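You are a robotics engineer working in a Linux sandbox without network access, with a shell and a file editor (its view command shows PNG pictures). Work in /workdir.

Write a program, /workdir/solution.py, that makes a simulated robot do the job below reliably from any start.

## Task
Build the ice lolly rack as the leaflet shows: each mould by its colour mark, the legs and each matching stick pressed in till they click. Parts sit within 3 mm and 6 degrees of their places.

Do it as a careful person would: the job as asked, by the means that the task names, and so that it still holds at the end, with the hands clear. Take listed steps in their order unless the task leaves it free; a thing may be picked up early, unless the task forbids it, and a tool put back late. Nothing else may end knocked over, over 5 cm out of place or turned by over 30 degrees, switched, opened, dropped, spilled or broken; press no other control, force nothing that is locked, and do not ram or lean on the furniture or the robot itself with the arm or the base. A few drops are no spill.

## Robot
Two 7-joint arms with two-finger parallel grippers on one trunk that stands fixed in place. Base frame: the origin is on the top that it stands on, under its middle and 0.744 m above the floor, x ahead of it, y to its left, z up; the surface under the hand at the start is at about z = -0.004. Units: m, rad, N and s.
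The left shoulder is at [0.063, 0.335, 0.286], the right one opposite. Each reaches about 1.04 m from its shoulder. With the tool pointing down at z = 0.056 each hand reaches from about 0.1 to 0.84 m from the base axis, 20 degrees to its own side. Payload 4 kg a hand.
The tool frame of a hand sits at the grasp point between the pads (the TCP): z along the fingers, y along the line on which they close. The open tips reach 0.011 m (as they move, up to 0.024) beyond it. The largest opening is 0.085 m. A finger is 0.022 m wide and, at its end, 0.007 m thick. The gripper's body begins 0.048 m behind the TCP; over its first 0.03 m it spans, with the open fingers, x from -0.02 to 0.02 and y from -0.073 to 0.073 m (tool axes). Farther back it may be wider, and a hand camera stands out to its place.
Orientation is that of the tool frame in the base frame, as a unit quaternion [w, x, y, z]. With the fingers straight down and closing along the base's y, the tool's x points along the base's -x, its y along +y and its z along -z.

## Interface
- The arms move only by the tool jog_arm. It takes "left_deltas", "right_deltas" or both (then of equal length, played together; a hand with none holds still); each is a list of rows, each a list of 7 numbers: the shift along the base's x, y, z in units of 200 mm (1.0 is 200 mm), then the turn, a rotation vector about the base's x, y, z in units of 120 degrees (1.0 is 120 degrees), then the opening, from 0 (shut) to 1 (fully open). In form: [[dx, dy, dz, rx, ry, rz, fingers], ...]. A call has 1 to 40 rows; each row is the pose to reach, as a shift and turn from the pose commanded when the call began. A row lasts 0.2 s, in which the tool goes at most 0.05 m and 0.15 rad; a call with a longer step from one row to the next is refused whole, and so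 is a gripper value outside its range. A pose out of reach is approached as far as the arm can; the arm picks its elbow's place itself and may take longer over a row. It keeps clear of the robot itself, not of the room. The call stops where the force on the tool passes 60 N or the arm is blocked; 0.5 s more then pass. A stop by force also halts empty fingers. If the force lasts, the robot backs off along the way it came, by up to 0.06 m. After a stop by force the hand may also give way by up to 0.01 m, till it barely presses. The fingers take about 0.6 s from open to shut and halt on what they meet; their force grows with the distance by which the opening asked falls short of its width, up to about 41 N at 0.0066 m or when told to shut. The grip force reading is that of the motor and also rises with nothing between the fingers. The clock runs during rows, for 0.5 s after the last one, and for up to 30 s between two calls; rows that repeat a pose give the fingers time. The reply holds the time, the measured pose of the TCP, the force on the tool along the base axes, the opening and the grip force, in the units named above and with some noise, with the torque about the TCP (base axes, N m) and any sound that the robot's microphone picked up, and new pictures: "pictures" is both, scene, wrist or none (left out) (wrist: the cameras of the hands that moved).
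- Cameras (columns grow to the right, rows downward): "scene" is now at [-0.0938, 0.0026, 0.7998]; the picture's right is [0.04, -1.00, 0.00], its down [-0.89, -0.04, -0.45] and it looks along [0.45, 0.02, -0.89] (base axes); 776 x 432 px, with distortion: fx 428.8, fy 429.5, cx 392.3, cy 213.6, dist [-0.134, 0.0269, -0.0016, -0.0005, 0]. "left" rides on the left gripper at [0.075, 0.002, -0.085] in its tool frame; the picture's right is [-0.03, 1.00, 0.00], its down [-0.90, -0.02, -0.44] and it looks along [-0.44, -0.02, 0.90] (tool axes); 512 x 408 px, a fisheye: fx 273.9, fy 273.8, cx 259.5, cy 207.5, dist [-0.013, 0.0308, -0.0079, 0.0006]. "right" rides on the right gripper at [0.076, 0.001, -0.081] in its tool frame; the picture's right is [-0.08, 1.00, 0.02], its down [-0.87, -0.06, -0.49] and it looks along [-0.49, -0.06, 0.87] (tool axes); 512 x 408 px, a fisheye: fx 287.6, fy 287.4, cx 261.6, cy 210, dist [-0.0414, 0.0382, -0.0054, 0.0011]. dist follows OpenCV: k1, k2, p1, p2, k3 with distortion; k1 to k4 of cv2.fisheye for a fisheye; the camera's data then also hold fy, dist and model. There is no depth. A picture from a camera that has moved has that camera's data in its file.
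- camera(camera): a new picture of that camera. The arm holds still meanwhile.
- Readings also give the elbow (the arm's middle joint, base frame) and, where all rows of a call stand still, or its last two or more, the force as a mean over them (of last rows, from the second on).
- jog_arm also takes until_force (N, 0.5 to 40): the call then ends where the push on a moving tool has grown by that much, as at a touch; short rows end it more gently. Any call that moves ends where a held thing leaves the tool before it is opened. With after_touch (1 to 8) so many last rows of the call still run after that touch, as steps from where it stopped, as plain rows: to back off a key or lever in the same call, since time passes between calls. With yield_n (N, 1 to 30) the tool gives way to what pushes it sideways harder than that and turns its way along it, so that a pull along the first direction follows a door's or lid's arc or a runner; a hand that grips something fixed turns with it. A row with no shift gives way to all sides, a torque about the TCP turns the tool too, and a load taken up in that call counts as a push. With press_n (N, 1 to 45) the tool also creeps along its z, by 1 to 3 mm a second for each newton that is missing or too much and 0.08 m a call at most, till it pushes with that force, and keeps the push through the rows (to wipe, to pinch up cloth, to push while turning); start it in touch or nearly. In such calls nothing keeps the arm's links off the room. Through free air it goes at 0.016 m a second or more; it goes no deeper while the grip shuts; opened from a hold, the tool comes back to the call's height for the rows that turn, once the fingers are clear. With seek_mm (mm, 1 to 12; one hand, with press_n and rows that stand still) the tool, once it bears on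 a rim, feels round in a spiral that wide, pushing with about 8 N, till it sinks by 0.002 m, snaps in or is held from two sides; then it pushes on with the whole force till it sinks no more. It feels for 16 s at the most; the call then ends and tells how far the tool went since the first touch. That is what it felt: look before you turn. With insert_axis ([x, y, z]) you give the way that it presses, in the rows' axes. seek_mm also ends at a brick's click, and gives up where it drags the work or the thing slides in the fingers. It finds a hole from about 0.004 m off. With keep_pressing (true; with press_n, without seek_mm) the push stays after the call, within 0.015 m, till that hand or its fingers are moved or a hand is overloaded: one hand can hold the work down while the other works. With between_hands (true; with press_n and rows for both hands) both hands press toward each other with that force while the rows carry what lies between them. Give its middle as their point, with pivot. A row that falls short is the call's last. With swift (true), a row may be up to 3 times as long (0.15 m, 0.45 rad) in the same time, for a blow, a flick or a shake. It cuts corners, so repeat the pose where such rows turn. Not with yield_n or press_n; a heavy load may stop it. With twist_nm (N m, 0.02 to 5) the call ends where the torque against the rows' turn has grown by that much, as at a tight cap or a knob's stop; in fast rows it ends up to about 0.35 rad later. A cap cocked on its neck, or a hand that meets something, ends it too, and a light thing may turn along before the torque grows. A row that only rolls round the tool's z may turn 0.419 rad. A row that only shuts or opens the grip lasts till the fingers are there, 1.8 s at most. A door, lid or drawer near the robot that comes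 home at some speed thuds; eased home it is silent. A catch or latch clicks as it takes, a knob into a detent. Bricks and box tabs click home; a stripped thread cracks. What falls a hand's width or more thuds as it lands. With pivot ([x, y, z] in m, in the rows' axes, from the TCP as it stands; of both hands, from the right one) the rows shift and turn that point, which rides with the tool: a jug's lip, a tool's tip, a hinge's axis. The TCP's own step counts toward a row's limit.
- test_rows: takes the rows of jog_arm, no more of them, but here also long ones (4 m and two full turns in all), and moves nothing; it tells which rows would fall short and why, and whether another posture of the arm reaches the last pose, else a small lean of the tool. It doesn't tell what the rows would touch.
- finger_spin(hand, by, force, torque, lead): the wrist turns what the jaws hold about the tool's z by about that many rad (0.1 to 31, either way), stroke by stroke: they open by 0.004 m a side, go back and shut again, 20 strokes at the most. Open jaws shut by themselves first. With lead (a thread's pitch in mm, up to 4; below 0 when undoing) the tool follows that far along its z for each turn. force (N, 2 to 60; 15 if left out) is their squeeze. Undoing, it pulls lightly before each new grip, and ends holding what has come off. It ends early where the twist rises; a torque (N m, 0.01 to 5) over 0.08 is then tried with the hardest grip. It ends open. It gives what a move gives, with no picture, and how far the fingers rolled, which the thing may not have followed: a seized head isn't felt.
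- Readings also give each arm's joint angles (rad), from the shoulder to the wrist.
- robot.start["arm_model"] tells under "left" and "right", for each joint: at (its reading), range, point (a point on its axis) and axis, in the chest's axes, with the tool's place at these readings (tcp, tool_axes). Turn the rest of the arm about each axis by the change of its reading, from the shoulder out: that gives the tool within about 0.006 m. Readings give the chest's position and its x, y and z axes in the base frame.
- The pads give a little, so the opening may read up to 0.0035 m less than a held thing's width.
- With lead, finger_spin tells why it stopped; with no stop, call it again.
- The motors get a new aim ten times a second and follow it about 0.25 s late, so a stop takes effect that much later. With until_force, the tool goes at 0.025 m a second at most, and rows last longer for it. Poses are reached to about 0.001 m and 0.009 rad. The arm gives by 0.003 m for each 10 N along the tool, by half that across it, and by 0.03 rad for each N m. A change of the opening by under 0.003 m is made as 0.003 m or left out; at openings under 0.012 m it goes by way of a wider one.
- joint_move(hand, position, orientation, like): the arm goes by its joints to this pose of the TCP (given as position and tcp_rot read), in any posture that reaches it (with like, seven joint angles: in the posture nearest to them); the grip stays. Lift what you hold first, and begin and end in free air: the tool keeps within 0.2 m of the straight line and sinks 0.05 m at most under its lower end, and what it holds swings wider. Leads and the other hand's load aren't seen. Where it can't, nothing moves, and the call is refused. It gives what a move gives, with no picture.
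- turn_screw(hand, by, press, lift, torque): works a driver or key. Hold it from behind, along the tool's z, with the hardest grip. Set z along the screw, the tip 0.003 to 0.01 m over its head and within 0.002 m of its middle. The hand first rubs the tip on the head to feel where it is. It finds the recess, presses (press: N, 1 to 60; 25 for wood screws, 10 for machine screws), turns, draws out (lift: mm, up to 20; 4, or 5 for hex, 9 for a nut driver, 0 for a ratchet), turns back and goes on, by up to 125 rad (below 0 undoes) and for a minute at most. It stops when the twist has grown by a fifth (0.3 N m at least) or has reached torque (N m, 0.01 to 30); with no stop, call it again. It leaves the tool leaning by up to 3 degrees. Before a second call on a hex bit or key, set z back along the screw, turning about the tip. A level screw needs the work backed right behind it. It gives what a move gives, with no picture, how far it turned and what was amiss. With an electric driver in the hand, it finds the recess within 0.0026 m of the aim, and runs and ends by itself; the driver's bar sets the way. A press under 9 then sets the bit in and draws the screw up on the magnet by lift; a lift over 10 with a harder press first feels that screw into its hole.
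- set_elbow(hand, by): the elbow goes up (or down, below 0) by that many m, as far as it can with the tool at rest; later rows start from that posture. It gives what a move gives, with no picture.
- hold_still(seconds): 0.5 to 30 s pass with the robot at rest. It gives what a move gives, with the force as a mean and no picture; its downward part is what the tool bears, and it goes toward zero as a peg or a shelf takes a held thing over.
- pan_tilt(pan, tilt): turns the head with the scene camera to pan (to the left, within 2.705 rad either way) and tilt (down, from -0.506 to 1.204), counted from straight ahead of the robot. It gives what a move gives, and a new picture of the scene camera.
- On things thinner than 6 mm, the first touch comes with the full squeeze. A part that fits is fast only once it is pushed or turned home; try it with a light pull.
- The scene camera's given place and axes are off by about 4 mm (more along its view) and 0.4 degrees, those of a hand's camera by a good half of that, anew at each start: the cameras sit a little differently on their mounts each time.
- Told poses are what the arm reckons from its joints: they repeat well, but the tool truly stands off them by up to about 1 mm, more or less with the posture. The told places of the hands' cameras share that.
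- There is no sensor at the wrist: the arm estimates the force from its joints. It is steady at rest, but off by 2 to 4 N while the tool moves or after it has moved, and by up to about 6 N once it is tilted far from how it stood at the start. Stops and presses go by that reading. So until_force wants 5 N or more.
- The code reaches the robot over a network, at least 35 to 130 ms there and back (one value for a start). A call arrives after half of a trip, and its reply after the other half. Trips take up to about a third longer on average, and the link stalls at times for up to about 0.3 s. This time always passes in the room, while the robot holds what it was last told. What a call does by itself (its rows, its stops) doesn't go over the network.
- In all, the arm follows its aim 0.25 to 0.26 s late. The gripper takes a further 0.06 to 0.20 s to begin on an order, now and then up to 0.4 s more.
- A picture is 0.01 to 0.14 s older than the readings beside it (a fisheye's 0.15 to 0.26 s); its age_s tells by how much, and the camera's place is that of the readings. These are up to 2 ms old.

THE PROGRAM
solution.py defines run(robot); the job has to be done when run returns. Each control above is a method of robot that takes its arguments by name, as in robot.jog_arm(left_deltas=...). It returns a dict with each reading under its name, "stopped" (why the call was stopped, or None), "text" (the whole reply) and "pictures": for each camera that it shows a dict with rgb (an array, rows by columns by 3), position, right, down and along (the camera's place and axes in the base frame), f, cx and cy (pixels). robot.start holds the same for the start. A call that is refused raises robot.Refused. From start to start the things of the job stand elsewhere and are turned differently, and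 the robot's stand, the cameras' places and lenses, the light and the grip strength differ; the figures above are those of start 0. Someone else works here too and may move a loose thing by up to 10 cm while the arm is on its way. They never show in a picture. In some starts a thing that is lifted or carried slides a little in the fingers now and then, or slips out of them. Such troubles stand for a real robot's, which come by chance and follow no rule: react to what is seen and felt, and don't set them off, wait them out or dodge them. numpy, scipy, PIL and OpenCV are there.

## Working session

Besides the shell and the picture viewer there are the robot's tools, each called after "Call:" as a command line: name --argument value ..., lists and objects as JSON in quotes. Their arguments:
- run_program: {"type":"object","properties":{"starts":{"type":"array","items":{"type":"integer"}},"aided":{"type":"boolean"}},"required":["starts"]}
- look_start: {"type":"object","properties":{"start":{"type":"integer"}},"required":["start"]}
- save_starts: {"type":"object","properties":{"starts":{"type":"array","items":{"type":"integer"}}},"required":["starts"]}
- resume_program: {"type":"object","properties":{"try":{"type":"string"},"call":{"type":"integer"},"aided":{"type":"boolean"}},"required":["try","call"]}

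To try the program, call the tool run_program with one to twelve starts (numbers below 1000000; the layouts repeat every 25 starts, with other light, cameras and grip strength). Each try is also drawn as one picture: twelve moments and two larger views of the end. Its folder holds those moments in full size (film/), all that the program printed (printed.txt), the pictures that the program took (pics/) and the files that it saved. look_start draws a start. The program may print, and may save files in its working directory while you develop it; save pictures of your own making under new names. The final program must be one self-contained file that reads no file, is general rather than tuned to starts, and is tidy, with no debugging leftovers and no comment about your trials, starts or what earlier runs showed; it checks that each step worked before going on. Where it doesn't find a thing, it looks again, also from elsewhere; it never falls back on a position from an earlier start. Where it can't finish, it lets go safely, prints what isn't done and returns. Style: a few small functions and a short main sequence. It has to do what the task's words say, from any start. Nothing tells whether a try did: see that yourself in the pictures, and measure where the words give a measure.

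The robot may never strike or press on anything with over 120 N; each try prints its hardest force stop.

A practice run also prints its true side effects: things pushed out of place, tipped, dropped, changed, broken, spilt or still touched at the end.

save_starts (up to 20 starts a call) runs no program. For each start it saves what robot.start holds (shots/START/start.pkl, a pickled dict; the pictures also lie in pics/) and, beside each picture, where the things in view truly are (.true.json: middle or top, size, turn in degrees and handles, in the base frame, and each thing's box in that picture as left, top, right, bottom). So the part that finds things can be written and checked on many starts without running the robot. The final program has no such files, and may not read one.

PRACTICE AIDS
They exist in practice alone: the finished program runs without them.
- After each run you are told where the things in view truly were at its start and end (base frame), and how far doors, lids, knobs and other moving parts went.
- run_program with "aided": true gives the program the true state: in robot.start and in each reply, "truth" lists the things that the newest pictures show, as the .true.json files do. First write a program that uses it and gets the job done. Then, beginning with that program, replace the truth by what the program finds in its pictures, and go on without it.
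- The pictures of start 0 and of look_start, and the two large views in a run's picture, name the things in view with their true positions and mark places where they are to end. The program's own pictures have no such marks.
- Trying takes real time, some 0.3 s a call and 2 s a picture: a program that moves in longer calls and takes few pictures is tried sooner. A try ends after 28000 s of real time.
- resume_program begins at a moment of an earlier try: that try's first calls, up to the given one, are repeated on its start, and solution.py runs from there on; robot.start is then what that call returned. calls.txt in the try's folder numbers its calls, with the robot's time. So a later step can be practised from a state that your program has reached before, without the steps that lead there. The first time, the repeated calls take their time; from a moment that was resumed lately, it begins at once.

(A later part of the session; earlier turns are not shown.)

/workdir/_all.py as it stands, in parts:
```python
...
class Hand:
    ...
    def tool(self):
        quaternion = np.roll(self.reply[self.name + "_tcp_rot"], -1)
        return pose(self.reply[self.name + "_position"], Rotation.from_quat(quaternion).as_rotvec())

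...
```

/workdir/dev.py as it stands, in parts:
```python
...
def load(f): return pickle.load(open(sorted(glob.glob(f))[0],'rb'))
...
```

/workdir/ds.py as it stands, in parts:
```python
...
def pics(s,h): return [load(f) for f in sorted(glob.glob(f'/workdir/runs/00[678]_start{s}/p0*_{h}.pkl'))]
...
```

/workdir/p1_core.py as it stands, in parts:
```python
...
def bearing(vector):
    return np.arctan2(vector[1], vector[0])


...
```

```bash
cd /workdir && cat p1_core.py p2_search.py
```

```text
"""Builds the ice lolly rack in the leaflet's order: legs, plate, moulds, sticks.

Things are found in the hand cameras' pictures by matching their shapes. A part that
stands is taken from above by the hand that suits it best. A part that lies is pinched
by the left hand, turned upright and passed to the right one.
"""
from dataclasses import dataclass, field
from functools import cached_property, lru_cache
from itertools import product

import cv2
import numpy as np
from numpy.linalg import inv, norm
from scipy.spatial import ConvexHull
from scipy.spatial.transform import Rotation

MM = 0.001
HUES = {"teal": 178, "blue": 223, "purple": 273, "pink": 342,
        "red": 2, "orange": 23, "yellow": 46, "green": 112}
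HOLES = {colour: (52 * (k % 4) - 78, 36 if k < 4 else -36) for k, colour in enumerate(HUES)}
SOCKETS = (-114, 114)


class Failed(Exception):
    """A step did not work."""


# ---------------------------------------------------------------- poses

def pose(at=(0, 0, 0), turn=(0, 0, 0)):
    frame = np.eye(4)
    frame[:3, :3] = cv2.Rodrigues(np.array(turn, float))[0]
    frame[:3, 3] = at
    return frame


def level(at, yaw):
    return pose(at, (0, 0, yaw))


def downward(at, yaw):
    """A tool that points down, with its camera toward the yaw."""
    return level(at, yaw) @ pose(turn=(np.pi, 0, 0))


def raised(frame, by):
    return pose((0, 0, by)) @ frame


def moved_to(frame, at):
    return pose(at - frame[:3, 3]) @ frame


def apply(frame, points):
    return np.asarray(points, float) @ frame[:3, :3].T + frame[:3, 3]


def unit(vectors):
    return vectors / (norm(vectors, axis=-1, keepdims=True) + 1e-12)


def wrap(angle, period=2 * np.pi):
    return (angle + period / 2) % period - period / 2


def bearing(vector):
    return np.arctan2(vector[1], vector[0])


def tilt_of(frame):
    return np.arccos(np.clip(frame[2, 2], -1, 1))


def change(start, end):
    """The shift and the turn that lead from one pose to the other."""
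    return end[:3, 3] - start[:3, 3], Rotation.from_matrix(end[:3, :3] @ start[:3, :3].T).as_rotvec()


def apart(one, other):
    return norm(one[:3, 3] - other[:3, 3])


def around(at, reach):
    return [(middle - reach, middle + reach) for middle in at[:2]]


# ---------------------------------------------------------------- shapes, given in mm

def ring(length, width, z, at=(0, 0), radius=0):
    """Corners of a level, rounded rectangle, counter-clockwise."""
    corners = []
    for quarter, (sx, sy) in enumerate(((1, 1), (-1, 1), (-1, -1), (1, -1))):
        for angle in (quarter + np.linspace(0, 1, 4 if radius else 1)) * np.pi / 2:
            corners.append((at[0] + sx * (length / 2 - radius) + radius * np.cos(angle),
                            at[1] + sy * (width / 2 - radius) + radius * np.sin(angle), z))
    return np.array(corners)


def oval(length, width, *heights):
    """Corners of a level, squarish ellipse at each of the heights."""
    angles = np.linspace(0, 2 * np.pi, 20, endpoint=False)
    circle = np.column_stack([np.cos(angles), np.sin(angles)])
    corners = circle / norm(circle, 3, axis=1, keepdims=True) * (length / 2, width / 2)
    return np.array([(x, y, z) for z in heights for x, y in corners])


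def box(length, width, bottom, top, at=(0, 0)):
    return np.vstack([ring(length, width, z, at) for z in (bottom, top)])


def edge_samples(start, end, face, other_face, outward):
    """Rows of: a point on the edge, its direction, the two faces' normals, the way out."""
    count = int(np.ceil(norm(end - start) / (3 * MM)))
    direction = unit(end - start)
    return [(start + (end - start) * (k + 0.5) / count, direction, face, other_face, outward) for k in range(count)]


class Solid:
    """A convex body."""

    def __init__(self, corners):
        self.hull = ConvexHull(corners)
        planes = np.unique(self.hull.equations.round(6), axis=0)
        self.normals, self.offsets = planes[:, :3], planes[:, 3:]

    def distance(self, points):
        return (self.normals @ points.T + self.offsets).max(0)

    def hit(self, eye, rays, grown=0.0):
        """How far each ray goes till it enters the body; inf if it misses."""
        slope = self.normals @ rays.T + 1e-12
        reach = (grown - self.offsets - self.normals @ eye[:, None]) / slope
        enter = np.where(slope < 0, reach, 0).max(0)
        return np.where(enter < np.where(slope > 0, reach, np.inf).min(0), enter, np.inf)

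    def edges(self):
        hull, rows = self.hull, []
        for face, neighbours in enumerate(hull.neighbors):
            for corner, other in enumerate(neighbours):
                a, b = hull.equations[[face, other], :3]
                if face < other and a @ b < 0.999:
                    rows += edge_samples(*hull.points[np.delete(hull.simplices[face], corner)], a, b, unit(a + b))
        return rows


class Shape:
    """Convex bodies, and the rims of bright level faces (holes run clockwise)."""

    def __init__(self, scale, bodies=(), rims=()):
        self.solids = [Solid(corners * scale * MM) for corners in bodies]
        up = np.array([0, 0, 1.0])
        groups = [[row for rim in rims for a, b in zip(rim, np.roll(rim, -1, 0))
                   for row in edge_samples(a * scale * MM, b * scale * MM, up, -up, unit(np.cross(b - a, up)))]]
        groups += [solid.edges() for solid in self.solids]
        self.samples = np.array(sum(groups, []))
        self.owner = np.repeat(np.arange(len(groups)) - 1, [len(group) for group in groups])
        self.radius = norm(self.samples[:, 0], axis=1).max()

    @cached_property
    def points(self):
        return np.vstack([self.samples[::3, 0]] + [solid.hull.points for solid in self.solids])

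    def distance(self, points):
        return np.min([solid.distance(points) for solid in self.solids], axis=0)

    def gap(self, other, frame):
        """The distance to another shape at that pose in this one's frame; below 0 if they overlap."""
        return min(self.distance(apply(frame, other.points)).min(), other.distance(apply(inv(frame), self.points)).min())

    def outline(self, eye):
        """Points, directions and ways out of the outline seen from the eye."""
        sight = self.samples[:, 0] - eye
        grazing = (self.samples[:, 2] * sight).sum(1) * (self.samples[:, 3] * sight).sum(1) < 0
        samples, owner, sight = self.samples[grazing], self.owner[grazing], sight[grazing]
        limit = np.where(owner < 0, norm(sight, axis=1) - MM, 1e3)
        free = np.ones(len(samples), bool)
        for k, solid in enumerate(self.solids):
            free &= (owner == k) | (solid.hit(eye, unit(sight)) > limit)
        return samples[free, 0], samples[free, 1], samples[free, 4]


def tip_reach(opening):
    """How far the finger tips reach beyond the TCP at an opening."""
    return np.sqrt(0.05715 ** 2 - (opening / 2 - 0.005) ** 2) - 0.0325


@lru_cache(maxsize=None)
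def gripper_in_mm(opening):
    half, tip = opening / 2, tip_reach(opening * MM) / MM
    finger = [(22, half, half + 7, tip - 37, tip), (18, half + 7, half + 14, tip - 40, tip - 5),
              (40, half + 1, half + 32, tip - 60, tip - 38), (40, 10, 62 + half / 6, -95, tip - 55)]
    fingers = [box(length, outer - inner, back, front, (0, side * (inner + outer) / 2))
               for length, inner, outer, back, front in finger for side in (1, -1)]
    palm, camera = box(72, 88, -140, -63), box(34, 32, -118, -80, (86, 0))
    return Shape(1, fingers + [palm, camera, box(125, 92, -185, -140, (17, 0)), oval(100, 100, -350, -185)])


def gripper(opening):
    return gripper_in_mm(round(opening / MM))
# ---------------------------------------------------------------- pictures

def sample(image, pixels):
    return cv2.remap(image, pixels.astype(np.float32), None, cv2.INTER_LINEAR)


def make_channel(rgb, name):
    """A picture of how much each pixel looks like what the name says."""
    if name == "white":
        return rgb.min(2)
    if name == "dark":
        return -rgb.max(2)
    if name == "relief":
        light = np.log(rgb.min(2) + 0.15)
        return np.clip(4 * (cv2.GaussianBlur(light, (0, 0), 0.8) - cv2.GaussianBlur(light, (0, 0), 4)), -0.5, 0.5)
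    hue, saturation, value = cv2.split(cv2.cvtColor(cv2.GaussianBlur(rgb, (0, 0), 0.7), cv2.COLOR_RGB2HSV))
    purity = saturation * value / (value + 0.1)
    if name == "plain":
        return -np.maximum(np.tanh(np.hypot(*np.gradient(np.log(value + 0.15))) / 0.05), purity > 0.3)
    off = np.abs(wrap(hue - HUES[name], 360))
    rival = np.min([np.abs(wrap(hue - HUES[other], 360)) for other in HUES if other != name], axis=0)
    return purity * np.clip((rival - off) / 8 + 0.75, 0, 1) * np.clip((35 - off) / 10, 0, 1)


class View:
    """A fisheye picture, its camera's pose and how far each ray is free of known things."""

    COARSE = 4

    def __init__(self, picture, tool, opening):
        self.tool, self.opening, self.channels = tool, opening, {}
        axes = Rotation.from_matrix(np.column_stack([picture[way] for way in ("right", "down", "along")]))
        self.frame = self.told = pose(picture["position"], axes.as_rotvec())
        self.focal = np.array([picture["f"], picture["fy"]])
        self.centre = np.array([picture["cx"], picture["cy"]])
        self.lens = np.append(np.asarray(picture["dist"])[3::-1], 1)
        rgb = picture["rgb"].astype(np.float32)
        lit = rgb[::4, ::4].reshape(-1, 3)
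        lit = lit[lit.mean(1) >= np.median(lit.mean(1))] + 1e-3
        self.rgb = (rgb / np.median(lit / lit.mean(1, keepdims=True), axis=0) / np.median(lit)).astype(np.float32)
        rows, columns = np.mgrid[:rgb.shape[0]:self.COARSE, :rgb.shape[1]:self.COARSE]
        self.rays = self.directions(np.dstack([columns, rows]) + (self.COARSE - 1) / 2)
        self.hide_behind([])

    def channel(self, name):
        if name not in self.channels:
            self.channels[name] = make_channel(self.rgb, name).astype(np.float32)
        return self.channels[name]

    def directions(self, pixels):
        flat = (pixels - self.centre) / self.focal
        angle = radius = norm(flat, axis=-1, keepdims=True)
        for _ in range(6):
            angle = radius / np.polyval(self.lens, angle ** 2)
        return np.concatenate([unit(flat) * np.sin(angle), np.cos(angle)], -1)

    def project(self, points):
        local = (points - self.frame[:3, 3]) @ self.frame[:3, :3]
        radius = np.hypot(local[..., :1], local[..., 1:2]) + 1e-12
        angle = np.arctan2(radius, local[..., 2:])
        return self.centre + self.focal * local[..., :2] * (angle * np.polyval(self.lens, angle ** 2) / radius)

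    def hide_behind(self, bodies):
        self.free = np.where(self.rays[..., 2] > 0.55, 10, 0).astype(np.float32)
        self.free[[0, -1]] = self.free[:, [0, -1]] = 0
        for shape, frame in bodies:
            local = inv(frame) @ self.frame
            eye, rays = local[:3, 3], self.rays @ local[:3, :3].T
            near = eye @ eye - (rays @ eye) ** 2 < (shape.radius + 5 * MM) ** 2
            for solid in shape.solids:
                self.free[near] = np.minimum(self.free[near], solid.hit(eye, rays[near], 3 * MM))

    def sees(self, points, pixels):
        column, row = np.moveaxis(np.clip(pixels / self.COARSE, 0, np.array(self.free.shape[::-1]) - 1), -1, 0)
        return norm(points - self.frame[:3, 3], axis=-1) < self.free[row.astype(int), column.astype(int)]


# ---------------------------------------------------------------- matching shapes

@dataclass
class Match:
    """A pose, and how many of the outline's points in sight lie on an edge, per view."""

    frame: np.ndarray
    found: float = 0
    seen: float = 0

    @property
    def support(self):
        return self.found / (self.seen + 10)


def match_edges(shape, frame, view, channel, reach):
    """For each outline point in sight: its place, its pull on the picture, the gap to the nearest edge."""
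    points, along, out = shape.outline(apply(inv(frame), view.frame[:3, 3]))
    points = apply(frame, points)
    pixels = view.project(points)
    seen = view.sees(points, pixels)
    if not seen.any():
        return np.zeros((0, 3)), np.zeros((0, 3)), np.zeros(0)
    points, pixels = points[seen], pixels[seen]
    slopes = (view.project(points[:, None] + 1e-5 * np.eye(3)) - pixels[:, None]) / 1e-5
    along, out = (np.einsum("ni,nij->nj", way[seen] @ frame[:3, :3].T, slopes) for way in (along, out))
    normal = unit(along[:, ::-1] * (1, -1))
    normal *= np.where((normal * out).sum(1) < 0, -1, 1)[:, None]
    steps = np.arange(-reach - 3, reach + 3.1, 0.5)
    profile = sample(view.channel(channel), pixels[:, None] + steps[:, None] * normal[:, None])
    fall = cv2.GaussianBlur(profile[:, :-2] - profile[:, 2:], (5, 1), 1.0)
    inside, outside = profile[:, :-12], profile[:, 12:]
    valid = inside - outside > (np.maximum(0.12, outside / 2) if channel in HUES else 0.06)
    score = fall[:, 5:-5] * valid * np.exp(-(steps[6:-6] / reach) ** 2)
    best, each = score.argmax(1) + 5, np.arange(len(points))
    before, peak, after = (fall[each, best + k] for k in (-1, 0, 1))
    gap = steps[best + 1] + np.clip(0.25 * (after - before) / np.maximum(2 * peak - before - after, 1e-6), -1, 1)
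    return points, np.einsum("nij,nj->ni", slopes, normal), np.where(score.max(1) > 0.01, gap, 1e3)


def fit(shape, frame, views, channel, slack, reaches=(8, 6, 4, 3, 2, 2), axes=np.eye(3)):
    """Moves a shape onto its edges in the views.

    slack: how far it may shift along the axes, turn about them, and grow.
    """
    slack, moved = np.append(slack, 0.3), np.zeros(8)
    for reach in reaches:
        points, pull, gap = map(np.concatenate, zip(*(match_edges(shape, frame, v, channel, reach) for v in views)))
        if len(gap) < 10:
            return Match(frame)
        arm = points - frame[:3, 3]
        slopes = np.column_stack([pull @ axes, np.cross(arm, pull) @ axes, (arm * pull).sum(1), np.ones(len(gap))])
        slopes, step = slopes * slack, np.zeros(8)
        for width in (1.5 * reach, reach, 0.75 * reach):
            weighted = slopes.T * np.clip(1 - ((gap - slopes @ step) / width) ** 2, 0, 1) ** 2 / reach
            step = np.linalg.solve(weighted @ slopes + np.eye(8), weighted @ gap - moved)
        moved[:7] += step[:7]
        shift, turn, (growth, _) = np.split(step * slack, (3, 6))
        frame = moved_to(pose(turn=axes @ turn) @ frame @ np.diag([1 + growth] * 3 + [1]), frame[:3, 3] + axes @ shift)
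    on_edge = np.abs(gap - slopes @ step) < np.maximum(1.2, 0.8 * MM * norm(pull, axis=1))
    return Match(frame, on_edge.sum() / len(views), len(gap) / len(views))


class Evidence:
    """What the views show of a channel on a grid over an area, layer by layer."""

    def __init__(self, views, channel, area, step, border):
        self.views, self.channel, self.step, self.layers = views, channel, step, {}
        self.border = int(border / step) + 2
        self.xs, self.ys = (np.arange(low - self.border * step, high + (self.border + 1) * step, step)
                            for low, high in area)

    def layer(self, number):
        if number not in self.layers:
            points = np.stack(np.broadcast_arrays(self.xs[:, None], self.ys, self.step * number), -1)
            total, count = 0, 0.5
            for view in self.views:
                pixels = view.project(points)
                seen = view.sees(points, pixels)
                total, count = total + seen * sample(view.channel(self.channel), pixels), count + seen
            self.layers[number] = (total / count).astype(np.float32)
        return self.layers[number]

    def mean_at(self, points):
        """The mean over the points, for each shift of them to a place in the area."""
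        rows, columns = len(self.xs) - 2 * self.border, len(self.ys) - 2 * self.border
        total = np.zeros((rows, columns), np.float32)
        for row, column, layer in np.rint(points / self.step + (self.border, self.border, 0)).astype(int):
            total += self.layer(layer)[row:row + rows, column:column + columns]
        return total / len(points)

    def peaks(self, inside, outside, rest, yaws, count=3):
        """The shifts and turns of a resting shape at which its inside stands out most, with their scores."""
        best = turns = -1.0
        for yaw in yaws:
            frame = level((0, 0, 0), yaw) @ rest
            score = self.mean_at(apply(frame, inside)) - self.mean_at(apply(frame, outside))
            best, turns = np.maximum(score, best), np.where(score > best, yaw, turns)
        for _ in range(count):
            row, column = np.unravel_index(best.argmax(), best.shape)
            at = self.xs[row + self.border], self.ys[column + self.border], 0
            yield best[row, column], level(at, turns[row, column]) @ rest
            cv2.circle(best, (int(column), int(row)), int(0.02 / self.step), -1, -1)


def recognise(thing, views, area, table):
    """The best match of a thing in the area."""
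    radius = norm(thing.probes[1], axis=1).max()
    evidence = Evidence(views, thing.cue, area, thing.step, radius)
    yaws = np.arange(-thing.period / 2, thing.period / 2, 2 * thing.step / radius)
    guesses = [guess for rest in thing.rests for guess in evidence.peaks(*thing.probes, raised(rest, table), yaws)]
    slack = (0.01, 0.01, 0.003, thing.tilt, thing.tilt, 0.2, 0)
    matches = [(score, fit(thing.look, frame, views, thing.channel, slack))
               for score, frame in sorted(guesses, key=lambda guess: -guess[0])[:thing.guesses]]
    return max(matches, key=lambda pair: pair[0] * pair[1].support)[1]
```

```bash
cd /workdir && cat p3_things.py p4_hand.py
```

```text
# ---------------------------------------------------------------- the things of the set

@dataclass(eq=False)
class Thing:
    """Something on the table: its outline, its bulk, the ways it may rest, and where it is."""

    name: str
    look: Shape
    bulk: Shape
    rests: list
    channel: str = "white"      # in which its outline shows
    cue: str = "relief"         # in which it is searched for
    step: float = 2 * MM        # of the search
    period: float = np.pi       # of its turns about the vertical
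    tilt: float = 0.0           # how far it may lean from a rest
    guesses: int = 4
    enough: float = 0.3         # the support from which it counts as found
    probes: list = None         # points where the cue is high, and low
    frame: np.ndarray = None

    def __post_init__(self):
        if self.probes is None:
            samples = self.look.samples[np.linspace(0, len(self.look.samples) - 1, 80).astype(int)]
            self.probes = [samples[:, 0] + by * samples[:, 4] for by in (-2 * MM, 1.5 * self.step)]

    @property
    def corners(self):
        return apply(self.frame, self.bulk.points)


@dataclass(eq=False)
class Part(Thing):
    """A thing that is to be built in."""

    anchor: Thing = None        # what it goes onto
    seat: np.ndarray = None     # its place in the anchor's frame
    entry: float = 0.0          # how far over its seat it is clear of the rack
    tips: float = 0.0           # the finger tips' height on it when it is held from above
    width: float = 0.0          # between the pads then
    pinches: tuple = ()         # places along it where it can be pinched when it lies
    passing: tuple = (0, 0)     # the range of those that leaves room for the other hand
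    turns: tuple = (0, np.pi)   # the ways round in which it fits
    clicks: bool = False
    tried: list = field(default_factory=list)

    @property
    def place(self):
        return self.anchor.frame @ self.seat

    @property
    def stands(self):
        return tilt_of(self.frame) < 0.6


def make_leaflet():
    slope = pose(turn=(0, -np.pi / 3, 0))
    board = ring(297, 420, 0, (148.5, 0))
    wedge = np.vstack([board, apply(inv(slope), ring(150, 420, 0, (75, 0)))])
    return Thing("leaflet", Shape(1, rims=[board]), Shape(1, [wedge]), [slope], step=4 * MM, period=1.0)


def make_base(scale):
    sockets = [(x, 0) for x in SOCKETS]
    rims = [ring(18, 104, 0, at) for at in sockets] + [ring(6.6, 92, 0, at)[::-1] for at in sockets]
    bodies = [box(18, 104, -14, 0, at) for at in sockets] + [box(256, 132, -20, -14)]
    return Thing("base", Shape(scale, rims=rims), Shape(scale, bodies), [pose((0, 0, 20 * scale * MM))], enough=0.4)


def make_stand(scale):
    """The bridge that holds the sticks: plain, but for its rim and its eight slots."""
    mm = scale * MM
    slots = list(product((-90, -30, 30, 90), (-39, 39), [0]))
    plain = list(product((-114, -60, 0, 60, 114), range(-64, 65, 16), [0]))
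    rim = list(product(range(-110, 111, 20), (-72, 72), [0])) + list(product((-122, 122), range(-60, 61, 20), [0]))
    bridge = [box(244, 144, -5, 0)] + [box(5, 144, -62, 0, (x, 0)) for x in (-119.5, 119.5)]
    return Thing("stick stand", Shape(scale, rims=[ring(6, 16, 0, at)[::-1] for at in slots]), Shape(scale, bridge),
                 [pose((0, 0, 69 * mm))], cue="plain", guesses=1, enough=0.15,
                 probes=[np.array(plain) * mm, np.array(5 * slots + rim) * mm])


def make_leg(scale, base, socket):
    mm = scale * MM
    tops = [ring(length, 6, z, (x, 0)) for length, z, x in
            ((7, 0, -41.5), (12, 12, -30), (44, 0, 0), (12, 12, 30), (7, 0, 41.5))]
    bodies = [box(90, 6, -87, 0)] + [box(16, 6, 0, 12, (x, 0)) for x in (-30, 30)]
    return Part("leg", Shape(scale, rims=tops), Shape(scale, bodies), [pose((0, 0, z * mm)) for z in (88, 92)],
                enough=0.45, anchor=base, seat=level((socket * mm, 0, 73 * mm), np.pi / 2), entry=14 * mm,
                tips=-22 * MM, width=6 * mm, clicks=True)


def make_plate(scale, base):
    """It goes on with the teal row at the back, as on the leaflet."""
    mm = scale * MM
    holes = [ring(27, 49, 0, at, 9) for at in HOLES.values()]
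    marks = [ring(32, 8, 0, (x, np.sign(y) * 68)) for x, y in HOLES.values()]
    slots = [ring(7, 17, 0, at) for at in product(SOCKETS, (-30, 30))]
    return Part("plate", Shape(scale, rims=[rim[::-1] for rim in holes + marks + slots]),
                Shape(scale, [box(252, 148, -4, 0), box(40, 6, 0, 22)]), [pose((0, 0, z * mm)) for z in (8, 16, 24)],
                step=3 * MM, tilt=0.1, enough=0.45, anchor=base, turns=(0,),
                seat=level((0, 0, 77 * mm), 0 if base.frame[0, 1] > 0 else np.pi),
                entry=12 * mm, tips=3.5 * MM, width=6 * mm)


def make_mould(scale, plate, colour):
    mm = scale * MM
    taper = np.vstack([oval(48, 26, -21), oval(37, 18, -100)])
    shape = Shape(scale, [oval(48, 26, -18, 0), oval(54, 32, -21, -18), taper])
    rests = [pose((0, 0, 103 * mm)), pose((0, 0, 20 * mm), (1.48, 0, 0)), pose((0, 0, 31 * mm), (0, 1.47, 0))]
    return Part(colour + " mould", shape, shape, rests, colour, colour, 5 * MM, 2 * np.pi, 0.003, enough=0.22,
                anchor=plate, seat=level(np.append(HOLES[colour], 21) * mm, np.pi / 2), entry=79 * mm,
                tips=-14 * mm, width=26 * mm, pinches=np.array([-70, -55, -85, -40, -5]) * mm, passing=(-0.1, -0.045))


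def make_stick(scale, plate, colour):
    mm = scale * MM
    shape = Shape(scale, [oval(22, 10.4, 3, 43), oval(56, 32, 0, 3), oval(43, 22, -5, 0), box(14, 3, -64, -5)])
    rests = [pose((0, 0, z * mm), (tilt, 0, 0)) for z, tilt in ((75, 0), (18, 1.34), (18, 1.85))]
    return Part(colour + " stick", shape, shape, rests, colour, colour, 5 * MM, 2 * np.pi, 0.03, enough=0.22,
                anchor=plate, seat=level(np.append(HOLES[colour], 21) * mm, np.pi / 2), entry=65 * mm,
                tips=11 * mm, width=10.4 * mm, clicks=True, passing=(-62 * mm, -25 * mm),
                pinches=np.array([-38, -30, -46, -54, -60, 20, 30, 38, -20, -66, 45, -70, 0]) * mm)
# ---------------------------------------------------------------- the arms

OPEN = 0.085
HIGH = 0.30             # the TCP's height when it passes over everything
WRIST = 0.31            # behind the TCP
REACH = (0.25, 0.72)    # of the wrist from the shoulder


class Hand:
    """One arm: its readings, its moves, its camera and what it holds."""

    def __init__(self, robot, name):
        self.robot, self.name, self.reply = robot, name, robot.start
        self.side = 1 if name == "left" else -1
        self.shoulder = np.add(robot.start["chest position"], robot.start["arm_model"][name]["point"][1])
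        self.aim, self.grip = self.tool, OPEN
        self.camera_error = np.zeros(3)
        self.part = self.hold = None

    @property
    def tool(self):
        quaternion = np.roll(self.reply[self.name + "_tcp_rot"], -1)
        return pose(self.reply[self.name + "_position"], Rotation.from_quat(quaternion).as_rotvec())

    @property
    def opening(self):
        return self.reply[self.name + "_opening"]

    @property
    def clicked(self):
        return any(sound in str(self.reply.get("heard")) for sound in ("snap", "click"))

    def wrist(self, tool):
        return apply(tool, (0, 0, -WRIST)) - self.shoulder

    def posture(self, tool):
        """The tool's lean from the vertical, and its twist from the camera facing away from the shoulder."""
        axis = np.array([tool[1, 2], -tool[0, 2], 0])
        lean = unit(axis) * np.arctan2(norm(axis), -tool[2, 2])
        return lean, wrap(bearing((pose(turn=-lean) @ tool)[:, 0]) - bearing(tool[:3, 3] - self.shoulder))

    def strain(self, tool, rise=0.0):
        """How awkward a pose is for the arm; inf if it, or the way up from it, is out of reach."""
        if norm(self.wrist(tool)) < REACH[0] or norm(self.wrist(raised(tool, rise))) > REACH[1]:
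            return np.inf
        twist = abs(self.posture(tool)[1])
        return 0.1 * twist + max(0, twist - 2.2) * (1 if self.name == "left" else 4)

    def play(self, frames, **options):
        """Plays one row for each pose; tells whether the last one was reached."""
        changes = [change(self.aim, frame) for frame in frames]
        rows = [np.hstack([shift / 0.2, turn / np.radians(120), self.grip / OPEN]).tolist() for shift, turn in changes]
        self.reply = self.robot.jog_arm(**{self.name + "_deltas": rows}, **options)
        shift, turn = change(self.tool, frames[-1])
        reached = not self.reply["stopped"] and norm(shift) < 2.5 * MM and norm(turn) < 0.03
        self.aim = frames[-1] if reached else self.tool
        if self.part:
            self.part.frame = self.tool @ self.hold
            if self.opening < 1.5 * MM:
                part, self.part = self.part, None
                raise Failed(f"the {part.name} slipped out of the fingers")
        return reached

    def follow(self, goals, stride=0.045, **options):
        """Goes straight from goal to goal; tells whether it got to the end."""
        frames = []
        for start, goal in zip([self.aim] + goals, goals):
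            shift, turn = change(start, goal)
            count = int(max(norm(shift) / stride, norm(turn) / 0.14)) + 1
            frames += [moved_to(pose(turn=turn * share) @ start, start[:3, 3] + shift * share)
                       for share in np.arange(1, count + 1) / count]
        return all(self.play(frames[k:k + 22] + frames[k:k + 22][-1:], **options) for k in range(0, len(frames), 22))

    def go(self, *goals):
        """Moves through free air."""
        if self.follow(list(goals)):
            return
        if self.reply["stopped"] or apart(self.tool, goals[-1]) > 0.02 or not self.follow([goals[-1]]):
            raise Failed(f"the {self.name} arm did not get where it should")

    def feel(self, goal, force=8):
        """Moves slowly till the goal or a touch; gives the distance that is left."""
        self.follow([goal], 5 * MM, until_force=force)
        return apart(self.tool, goal)

    def overhead(self, tool, height):
        """The pose at that height, or as high as the arm reaches there."""
        wrist = self.wrist(tool)
        headroom = np.sqrt(max(0, REACH[1] ** 2 - wrist[:2] @ wrist[:2])) - wrist[2]
        return raised(tool, min(height - tool[2, 3], headroom))

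    def rise(self):
        if self.aim[2, 3] < HIGH - 0.01:
            self.go(self.overhead(self.aim, HIGH))

    def travel(self, goal, height=HIGH):
        """Up, across and down; it bends round the arm's own column and unwinds the wrist."""
        start, end = self.aim[:3, 3] - self.shoulder, goal[:3, 3] - self.shoulder
        (lean, twist), (end_lean, end_twist) = self.posture(self.aim), self.posture(goal)
        joint = -self.side * self.reply[self.name + "_joint angles"][6]
        yaw, end_yaw = bearing(start) + joint + wrap(twist - joint), bearing(end) + end_twist
        length = norm((end - start)[:2])
        count = int(max(length / 0.036, (norm(end_lean - lean) + abs(end_yaw - yaw)) / 0.135)) + 1
        path = []
        for share in np.linspace(0, 1, count + 1):
            at = (start + (end - start) * share)[:2]
            berth = min(0.3, norm(start[:2]) + share * length / 2, norm(end[:2]) + (1 - share) * length / 2)
            at = np.append(self.shoulder[:2] + unit(at) * max(norm(at), berth), 0)
            frame = pose(at, lean + (end_lean - lean) * share) @ downward((0, 0, 0), yaw + (end_yaw - yaw) * share)
            path.append(self.overhead(frame, np.interp(share, (0, 1), np.maximum(height, (self.aim[2, 3], goal[2, 3])))))
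        self.go(*path, goal)

        self.grip = min(opening, OPEN)
        self.play([self.aim] * 3)

    def press(self, force, **options):
        self.play([self.aim] * 10, press_n=force, insert_axis=[0, 0, -1], **options)

    def release(self):
        self.part = None
        self.set_grip(self.opening + 7 * MM)
        self.go(self.overhead(self.aim, self.aim[2, 3] + 0.06))

    def look(self):
        self.play([self.aim], pictures="wrist")
        return self.corrected(View(self.reply["pictures"][self.name], self.tool, self.opening))

    def corrected(self, view):
        view.frame = pose(-view.tool[:3, :3] @ self.camera_error) @ view.told
        return view

    def calibrate(self, views):
        """Finds how the camera sits on its bracket from where it sees the open fingers' pads."""
        pads = Shape(1, rims=[ring(25, 37, z, (0, -9.7), 4) for z in (-42.6, 42.6)])
        for view in views:
            view.frame = inv(view.tool) @ view.told
            view.hide_behind([])
        match = fit(pads, pose(turn=(np.pi / 2, 0, 0)), views, "dark", (0.004, 0.004, 0.004, 0, 0, 0, 0),
                    (14, 10, 8, 6, 4, 3, 2, 2))
        self.camera_error = match.frame[:3, 3]
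        for view in views:
            self.corrected(view)
```

```bash
cd /workdir && cat dev.py ds.py both.sh t12.py
```

```text
import glob,pickle,sys,time,os
src=''.join(open(f).read()+'\n\n' for f in sorted(glob.glob('/workdir/p[0-9]_*.py')))
open('/workdir/_all.py','w').write(src)
from _all import *
np.set_printoptions(suppress=True,precision=4,linewidth=200)
def load(f): return pickle.load(open(sorted(glob.glob(f))[0],'rb'))
def told(P):
    T=np.eye(4); T[:3,:3]=Rotation.from_matrix(np.column_stack([P['right'],P['down'],P['along']])).as_matrix(); T[:3,3]=P['position']; return T
def tool(P):
    T=np.eye(4); T[:3,3],T[:3,:3]=P['tool']; return T
def draw(view,items,scale=2,gain=130):
    i=cv2.resize(np.clip(view.rgb*gain,0,255).astype(np.uint8)[...,::-1],None,fx=scale,fy=scale,interpolation=cv2.INTER_CUBIC).copy()
    for shape,frame in items:
        p=apply(frame,shape.outline(apply(inv(frame),view.frame[:3,3]))[0]); uv=view.project(p); ok=view.sees(p,uv)
        for (u,v),k in zip((uv+0.5)*scale-0.5,ok):
            if abs(u)<5000 and abs(v)<5000: cv2.circle(i,(int(round(u)),int(round(v))),1 if scale>1.5 else 0,(0,255,255) if k else (255,0,255),-1)
    return i
def sheet(ims,cols,out='v/m.png'):
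    h=max(i.shape[0] for i in ims); w=max(i.shape[1] for i in ims); M=np.zeros(((len(ims)+cols-1)//cols*h,cols*w,3),np.uint8)
    for k,i in enumerate(ims): M[k//cols*h:k//cols*h+i.shape[0],k%cols*w:k%cols*w+i.shape[1]]=i if i.ndim==3 else i[...,None]
    cv2.imwrite(out,M)
def label(i,t): i=np.ascontiguousarray(i); cv2.putText(i,str(t),(3,14),0,0.5,(0,0,255),2); return i
GOOD=[s for s in range(100,125) if s not in (114,117,122)]
from dev import *
def pics(s,h): return [load(f) for f in sorted(glob.glob(f'/workdir/runs/00[678]_start{s}/p0*_{h}.pkl'))]
class Fake: start=pickle.load(open('/workdir/shots/0/start.pkl','rb'))
def views(s,h):
    Ps=pics(s,h); vs=[View(P,tool(P),.085) for P in Ps]
    for v,P in zip(vs,Ps): v.truth=P['truth']
    Hand(Fake,h).calibrate(vs); return vs
def truths(vs):
    T={}
    for v in vs:
        for t in v.truth or []: T[t['name'],round(t['centre'][1],2) if 'leg' in t['name'] else 0]=t
    return list(T.values())
def scale_of(T): return [t for t in T if 'plate' in t['name']][0]['size'][0]/0.252
def floor_of(T): return np.min([t['foot_top_z'][0] for t in T if 'leg' in t['name']])-0.005
def yaw_of(F): return bearing(F[:,0])
export OMP_NUM_THREADS=1; (python $1 v/m.png 100 101 102 103 104 105 106 107 108 109 110 > a.txt & python $1 v/m2.png 111 112 113 115 116 118 119 120 121 123 124 > b.txt; wait); cat a.txt b.txt
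from ds import *
A=[];ims=[]
for s in map(int,sys.argv[2:]):
    R=views(s,'right'); L=views(s,'left'); TR=truths(R+L); sc=scale_of(TR); z0=floor_of(TR)
    for v in R+L: v.hide_behind([(gripper(.085),v.tool)])
    b=make_base(sc); m=recognise(b,[R[1],R[2],L[2],R[-2],R[-1]],((.15,.5),(-.4,.3)),z0); b.frame=m.frame
    g=fit(b.look,b.frame,R+L,'white',(.01,.01,.01,0,0,.1,.05),(3,2,2))
    p=make_plate(sc,b); t=[t for t in TR if 'plate' in t['name']][0]; mp=recognise(p,R[1:],around(t['centre'],.03),z0); ep=(apply(mp.frame,[0,0,.009*sc])-t['centre'])*1000
    gp=fit(p.look,mp.frame,R,'white',(.01,.01,.01,.1,.1,.1,.05),(3,2,2))
    l=make_leg(sc,b,0); t=[t for t in TR if 'leg' in t['name']][0]; ml=recognise(l,L[1:],around(t['centre'],.01),z0); el=(apply(ml.frame,[0,0,-.0375*sc])-t['centre'])*1000
    A.append([m.support,(g.frame[2,3]-z0)/sc*1000,norm(g.frame[:3,0])*100,norm(gp.frame[:3,0])*100,mp.support,*ep,ml.support,*el])
print(np.mean(A,0).round(2)); print(np.std(A,0).round(2))
```

```bash
cd /workdir && python - <<'E'
import re
s=open('p1_core.py').read()
s=s.replace("return np.where(enter < np.where(slope > 0, reach, np.inf).min(0), enter, np.inf)","return np.where((0 < enter) & (enter < np.where(slope > 0, reach, np.inf).min(0)), enter, np.inf)")
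open('p1_core.py','w').write(s)
s=open('p2_search.py').read()
s=s.replace("radius = norm(thing.probes[1], axis=1).max()","radius = norm(np.vstack(thing.probes), axis=1).max()")
open('p2_search.py','w').write(s)
E
time sh both.sh t12.py
```

```text
[  0.68  19.83 100.04  99.52   0.79   0.05   0.36   0.47   0.7    0.09   0.23   0.9 ]
[0.07 0.92 0.19 0.43 0.1  0.38 0.41 1.35 0.03 0.51 0.47 0.77]
[ 0.73 19.58 99.99 99.73  0.87  0.22 -0.13 -0.04  0.71  0.01 -0.16  1.  ]
[0.06 0.66 0.25 0.4  0.09 0.45 0.34 0.94 0.05 0.48 0.33 1.  ]
real	0m24.087s
user	0m37.991s
sys	0m0.363s
```

```bash
cd /workdir
python - <<'E'
from ds import *
for s in range(25):
    st=pickle.load(open(f'shots/{s}/start.pkl','rb'))
    print(s,st['left_position'],st['right_position'],st['right_elbow'],st['left_joint angles'][6],st['right_joint angles'][6])
for h in ('left','right'):
    for P in pics(108,h):
        T=tool(P); print(h,T[:3,3].round(3),round(np.degrees(bearing(T[:,0]))))
E
cat mot.py | head -120; cat t11.py
```

```text
0 [0.4581, 0.0365, 0.2376] [0.4525, -0.3018, 0.3247] [0.2069, -0.4979, 0.643] 2.414 2.485
1 [0.4175, 0.3486, 0.2992] [0.3757, -0.0207, 0.3111] [0.1643, -0.2452, 0.684] 2.433 2.349
2 [0.4541, -0.076, 0.338] [0.4778, -0.5811, 0.254] [0.25, -0.3862, 0.6571] 2.342 -2.412
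3 [0.3586, 0.2872, 0.3391] [0.5358, -0.0926, 0.2475] [0.301, -0.2891, 0.628] 2.489 2.463
4 [0.5423, -0.0414, 0.28] [0.5083, -0.5079, 0.2517] [0.2691, -0.3251, 0.651] 2.281 -2.466
5 [0.5423, 0.0367, 0.3337] [0.4983, -0.4826, 0.2415] [0.2603, -0.305, 0.6551] 2.499 -2.48
6 [0.429, 0.3335, 0.2914] [0.4354, -0.1476, 0.3261] [0.1959, -0.346, 0.6838] 2.506 2.471
7 [0.3699, 0.691, 0.2821] [0.4301, -0.1628, 0.2785] [0.204, -0.362, 0.6801] -2.115 2.44
8 [0.2891, 0.7339, 0.3] [0.5368, -0.0847, 0.2948] [0.294, -0.2821, 0.6322] -2.08 2.477
9 [0.4713, 0.2703, 0.2382] [0.4424, -0.1241, 0.2486] [0.2301, -0.3259, 0.671] 2.71 2.405
10 [0.3748, -0.0292, 0.2438] [0.4158, -0.4694, 0.2621] [0.1911, -0.2782, 0.6819] 2.121 -2.414
11 [0.4675, 0.4185, 0.2692] [0.5366, -0.0875, 0.2904] [0.2938, -0.2848, 0.633] -2.525 2.48
12 [0.4768, 0.4077, 0.2964] [0.5363, -0.0871, 0.276] [0.2959, -0.2849, 0.6309] -2.569 2.473
13 [0.5352, -0.0941, 0.2664] [0.1677, -0.6622, 0.2497] [0.092, -0.392, 0.7012] 2.419 -1.822
14 [0.454, 0.3003, 0.3123] [0.4523, -0.0844, 0.2824] [0.2309, -0.295, 0.6691] 2.26 2.402
15 [0.4629, 0.2847, 0.2856] [0.4436, -0.1203, 0.3124] [0.2149, -0.329, 0.6772] 2.88 2.421
16 [0.4416, 0.4453, 0.2396] [0.4561, -0.0595, 0.2611] [0.2389, -0.2678, 0.661] -2.323 2.396
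17 [0.3855, 0.251, 0.3298] [0.4422, -0.1273, 0.2524] [0.2269, -0.3291, 0.672] 2.002 2.409
18 [0.4857, 0.2438, 0.3293] [0.448, -0.104, 0.3122] [0.217, -0.3101, 0.6759] 2.628 2.435
19 [0.3881, 0.3812, 0.3335] [0.3746, -0.0333, 0.292] [0.1659, -0.2531, 0.6858] 2.536 2.354
20 [0.5436, -0.0055, 0.3053] [0.2086, -0.7818, 0.2527] [0.1709, -0.485, 0.6609] 2.482 -1.674
21 [0.5435, 0.0125, 0.3023] [0.5112, -0.4866, 0.2965] [0.267, -0.292, 0.6498] 2.447 -2.447
22 [0.4466, 0.4229, 0.3133] [0.374, -0.0445, 0.3453] [0.1539, -0.268, 0.6911] -2.726 2.368
23 [0.4481, 0.1036, 0.2972] [0.3623, -0.283, 0.3413] [0.156, -0.5201, 0.649] 2.429 2.306
24 [0.3736, -0.0442, 0.2712] [0.3769, -0.5879, 0.3231] [0.1481, -0.3809, 0.6941] 2.264 -2.386
left [0.501 0.446 0.274] -180
left [0.4  0.5  0.34] 0
left [0.32  0.199 0.34 ] 60
left [0.27  0.416 0.199] 10
left [0.27  0.387 0.201] -110
left [0.432 0.276 0.22 ] -90
left [0.52  0.436 0.22 ] 0
left [0.412 0.586 0.2  ] 90
left [0.362 0.516 0.25 ] 60
right [ 0.373 -0.047  0.293] 180
right [ 0.4  -0.3   0.34] 0
right [ 0.32 -0.1   0.34] -60
right [ 0.2   -0.111  0.2  ] 57
right [ 0.2   -0.112  0.2  ] -43
right [ 0.201 -0.111  0.2  ] 157
right [ 0.419 -0.17   0.22 ] 0
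right [ 0.428 -0.14   0.22 ] 90
right [0.362 0.086 0.2  ] 0
right [0.362 0.086 0.2  ] 100
import numpy as np, cv2, pickle, time, os
from scipy.spatial.transform import Rotation as Rot
DOWN=np.array([[-1.,0,0],[0,1,0],[0,0,-1]])
def rz(a): return Rot.from_rotvec([0,0,a]).as_matrix()
def ry(a): return Rot.from_rotvec([0,a,0]).as_matrix()
def rx(a): return Rot.from_rotvec([a,0,0]).as_matrix()
def wrap(a): return (a+np.pi)%(2*np.pi)-np.pi
SH={'left':np.array([0.06,0.33]),'right':np.array([0.06,-0.33])}
def split(h,p,R):
    ax=np.cross([0,0,-1.],R[:,2]); n=np.linalg.norm(ax)
    lean=ax/max(n,1e-9)*np.arctan2(n,-R[2,2])
    F=Rot.from_rotvec(-lean).as_matrix()@R
    az=np.arctan2(*(p[:2]-SH[h])[::-1])
    return lean, az+wrap(np.arctan2(F[1,0],F[0,0])-az)
def join(lean,cam): return Rot.from_rotvec(lean).as_matrix()@rz(cam+np.pi)@DOWN
def down(cam): return join([0,0,0],np.radians(cam))
class Bot:
    def __init__(s,robot):
        s.r=robot; s.last=robot.start; s.open={'left':1.,'right':1.}; s.n=0
        for h in s.open: s.open[h]=min(1,s.last[h+'_opening']/0.085)
    def pose(s,h):
        q=s.last[h+'_tcp_rot']
        return np.array(s.last[h+'_position']),Rot.from_quat([q[1],q[2],q[3],q[0]]).as_matrix()
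    def rows(s,h,p=None,R=None,o=None,step=0.045):
        p0,R0=s.pose(h)
        p=p0 if p is None else np.array(p,float); R=R0 if R is None else R
        if o is not None: s.open[h]=min(1,o/0.085)
        l0,y0=split(h,p0,R0); l1,y1=split(h,p,R)
        g=np.arctan2(*(p0[:2]-SH[h])[::-1])+s.last[h+'_joint angles'][6]*(1 if h=='right' else -1); y0=g+wrap(y0-g)
        n=int(max(1,np.ceil(np.linalg.norm(p-p0)/step),np.ceil((np.linalg.norm(l1-l0)+abs(y1-y0))/0.14)))
        out=[]
        for k in range(1,n+1):
            t=k/n
            rv=Rot.from_matrix(join(l0+(l1-l0)*t,y0+(y1-y0)*t)@R0.T).as_rotvec()
            out.append(list((p-p0)*t/0.2)+list(rv/np.radians(120))+[s.open[h]])
        return out
    def send(s,rows,hold=0,**kw):
        n=max(len(r) for r in rows.values())+hold
        if n>40: print('too long',n); n=40
        s.last=s.r.jog_arm(**{h+'_deltas':(r+[r[-1]]*n)[:n] for h,r in rows.items()},**kw)

        for h,P in s.last['pictures'].items(): s.save(h,P)
        return s.last
    def go(s,h,p=None,R=None,o=None,step=0.045,**kw):
        return s.send({h:s.rows(h,p,R,o,step)},**kw)
    def both(s,l,r,**kw):
        return s.send({'left':s.rows('left',*l),'right':s.rows('right',*r)},**kw)
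    def save(s,h,P):
        P=dict(P); P['tool']=s.pose(h) if h!='scene' else None; P['truth']=s.last.get('truth'); P['hand']=h
        if h!='scene': P['opening']=s.last[h+'_opening']; P['q']=s.last[h+'_joint angles']
        pickle.dump(P,open(f'p{s.n:03d}_{h}.pkl','wb')); s.n+=1
        return P
    def pic(s,h):
        return s.save(h,s.r.camera(camera=h)['pictures'][h])
def log(*a):
    with open('log.txt','a') as f: print(*a,file=f)
from ds import *
import _all
from scipy.optimize import least_squares
def V(P):
    v=View(P,told(P)); v.hide_behind(Shape(gripper_boxes(P.get('opening',0.085)*1000)),tool(P)); return v
def mould(a,sc): _all.POWER=a[0]; return Shape([np.vstack([oval(a[1],a[2],-18),oval(a[9],a[10],0)]),oval(a[3],a[4],-21,-18),np.vstack([oval(a[5],a[6],-21),oval(a[7],a[8],-100)])],[],sc)
def stick(a,sc): _all.POWER=a[0]; return Shape([np.vstack([oval(a[1],a[2],3,38),oval(a[9],a[10],a[11])]),oval(a[3],a[4],0,3),oval(a[5],a[6],-5,0),np.vstack([prism(a[7],3,-60,-5),ring(a[8],3,-a[12])])],[],sc)
for kind,mk,a0 in (('mould',mould,[3,48,26,54,32,48,26,37,18,48,26]),('stick',stick,[3,22,10.4,56,32,44,22,14,8,20,9,43,65])):
    data=[]
    for s in (101,103,106,108,111,116,118):
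        vs=views(s,'right' if kind=='mould' else 'left'); TR=truths(vs); sc=[t for t in TR if kind in t['name']][0]['size'][2]/(.1 if kind=='mould' else .108)
        Lf=make_leaflet(); 
        for t in TR:
            if kind not in t['name']: continue
            c=t['name'].split()[0]; th=(make_mould if kind=='mould' else make_stick)(c,sc); x,y,_=t['centre']
            if kind=='stick' and t['tilt']<50 and c not in('red','green'): continue
            if kind=='mould' and c not in ('blue','yellow','green'): continue
            near=[v for v in vs if norm(v.frame[:3,3]-t['centre'])<.36]
            if len(near)<2: continue
            T,sup=recognise(th,near,((x-.02,x+.02),(y-.02,y+.02)),-.004)
            if sup>.35: data.append((T,near,c,sc))
    a=np.array(a0,float)
    def score(a): return np.mean([fit(mk(a,sc),T,vs,c,(.002,.002,.002,.02,.02,.05,0),(2,2))[1] for T,vs,c,sc in data])
    def cost(a):
        tot=[]
        for T,vs,c,sc in data:
            sh=mk(a,sc); g=np.concatenate([match_edges(sh,T,v,c,2)[2] for v in vs]); tot.append(np.exp(-(g/.8)**2).mean())
        return np.mean(tot)
    print(kind,len(data),cost(a))
    for it in range(2):
        data=[(fit(mk(a,sc),T,vs,c,(.002,.002,.002,.02,.02,.05,0),(2,2))[0],vs,c,sc) for T,vs,c,sc in data]
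        for k in range(len(a)):
            ds_=np.array([-2,-1,0,1,2])*(.2 if k==0 else .6); cs=[cost(a+np.eye(len(a))[k]*d) for d in ds_]; a[k]+=ds_[np.argmax(cs)]
        print(a,max(cs),flush=True)
```

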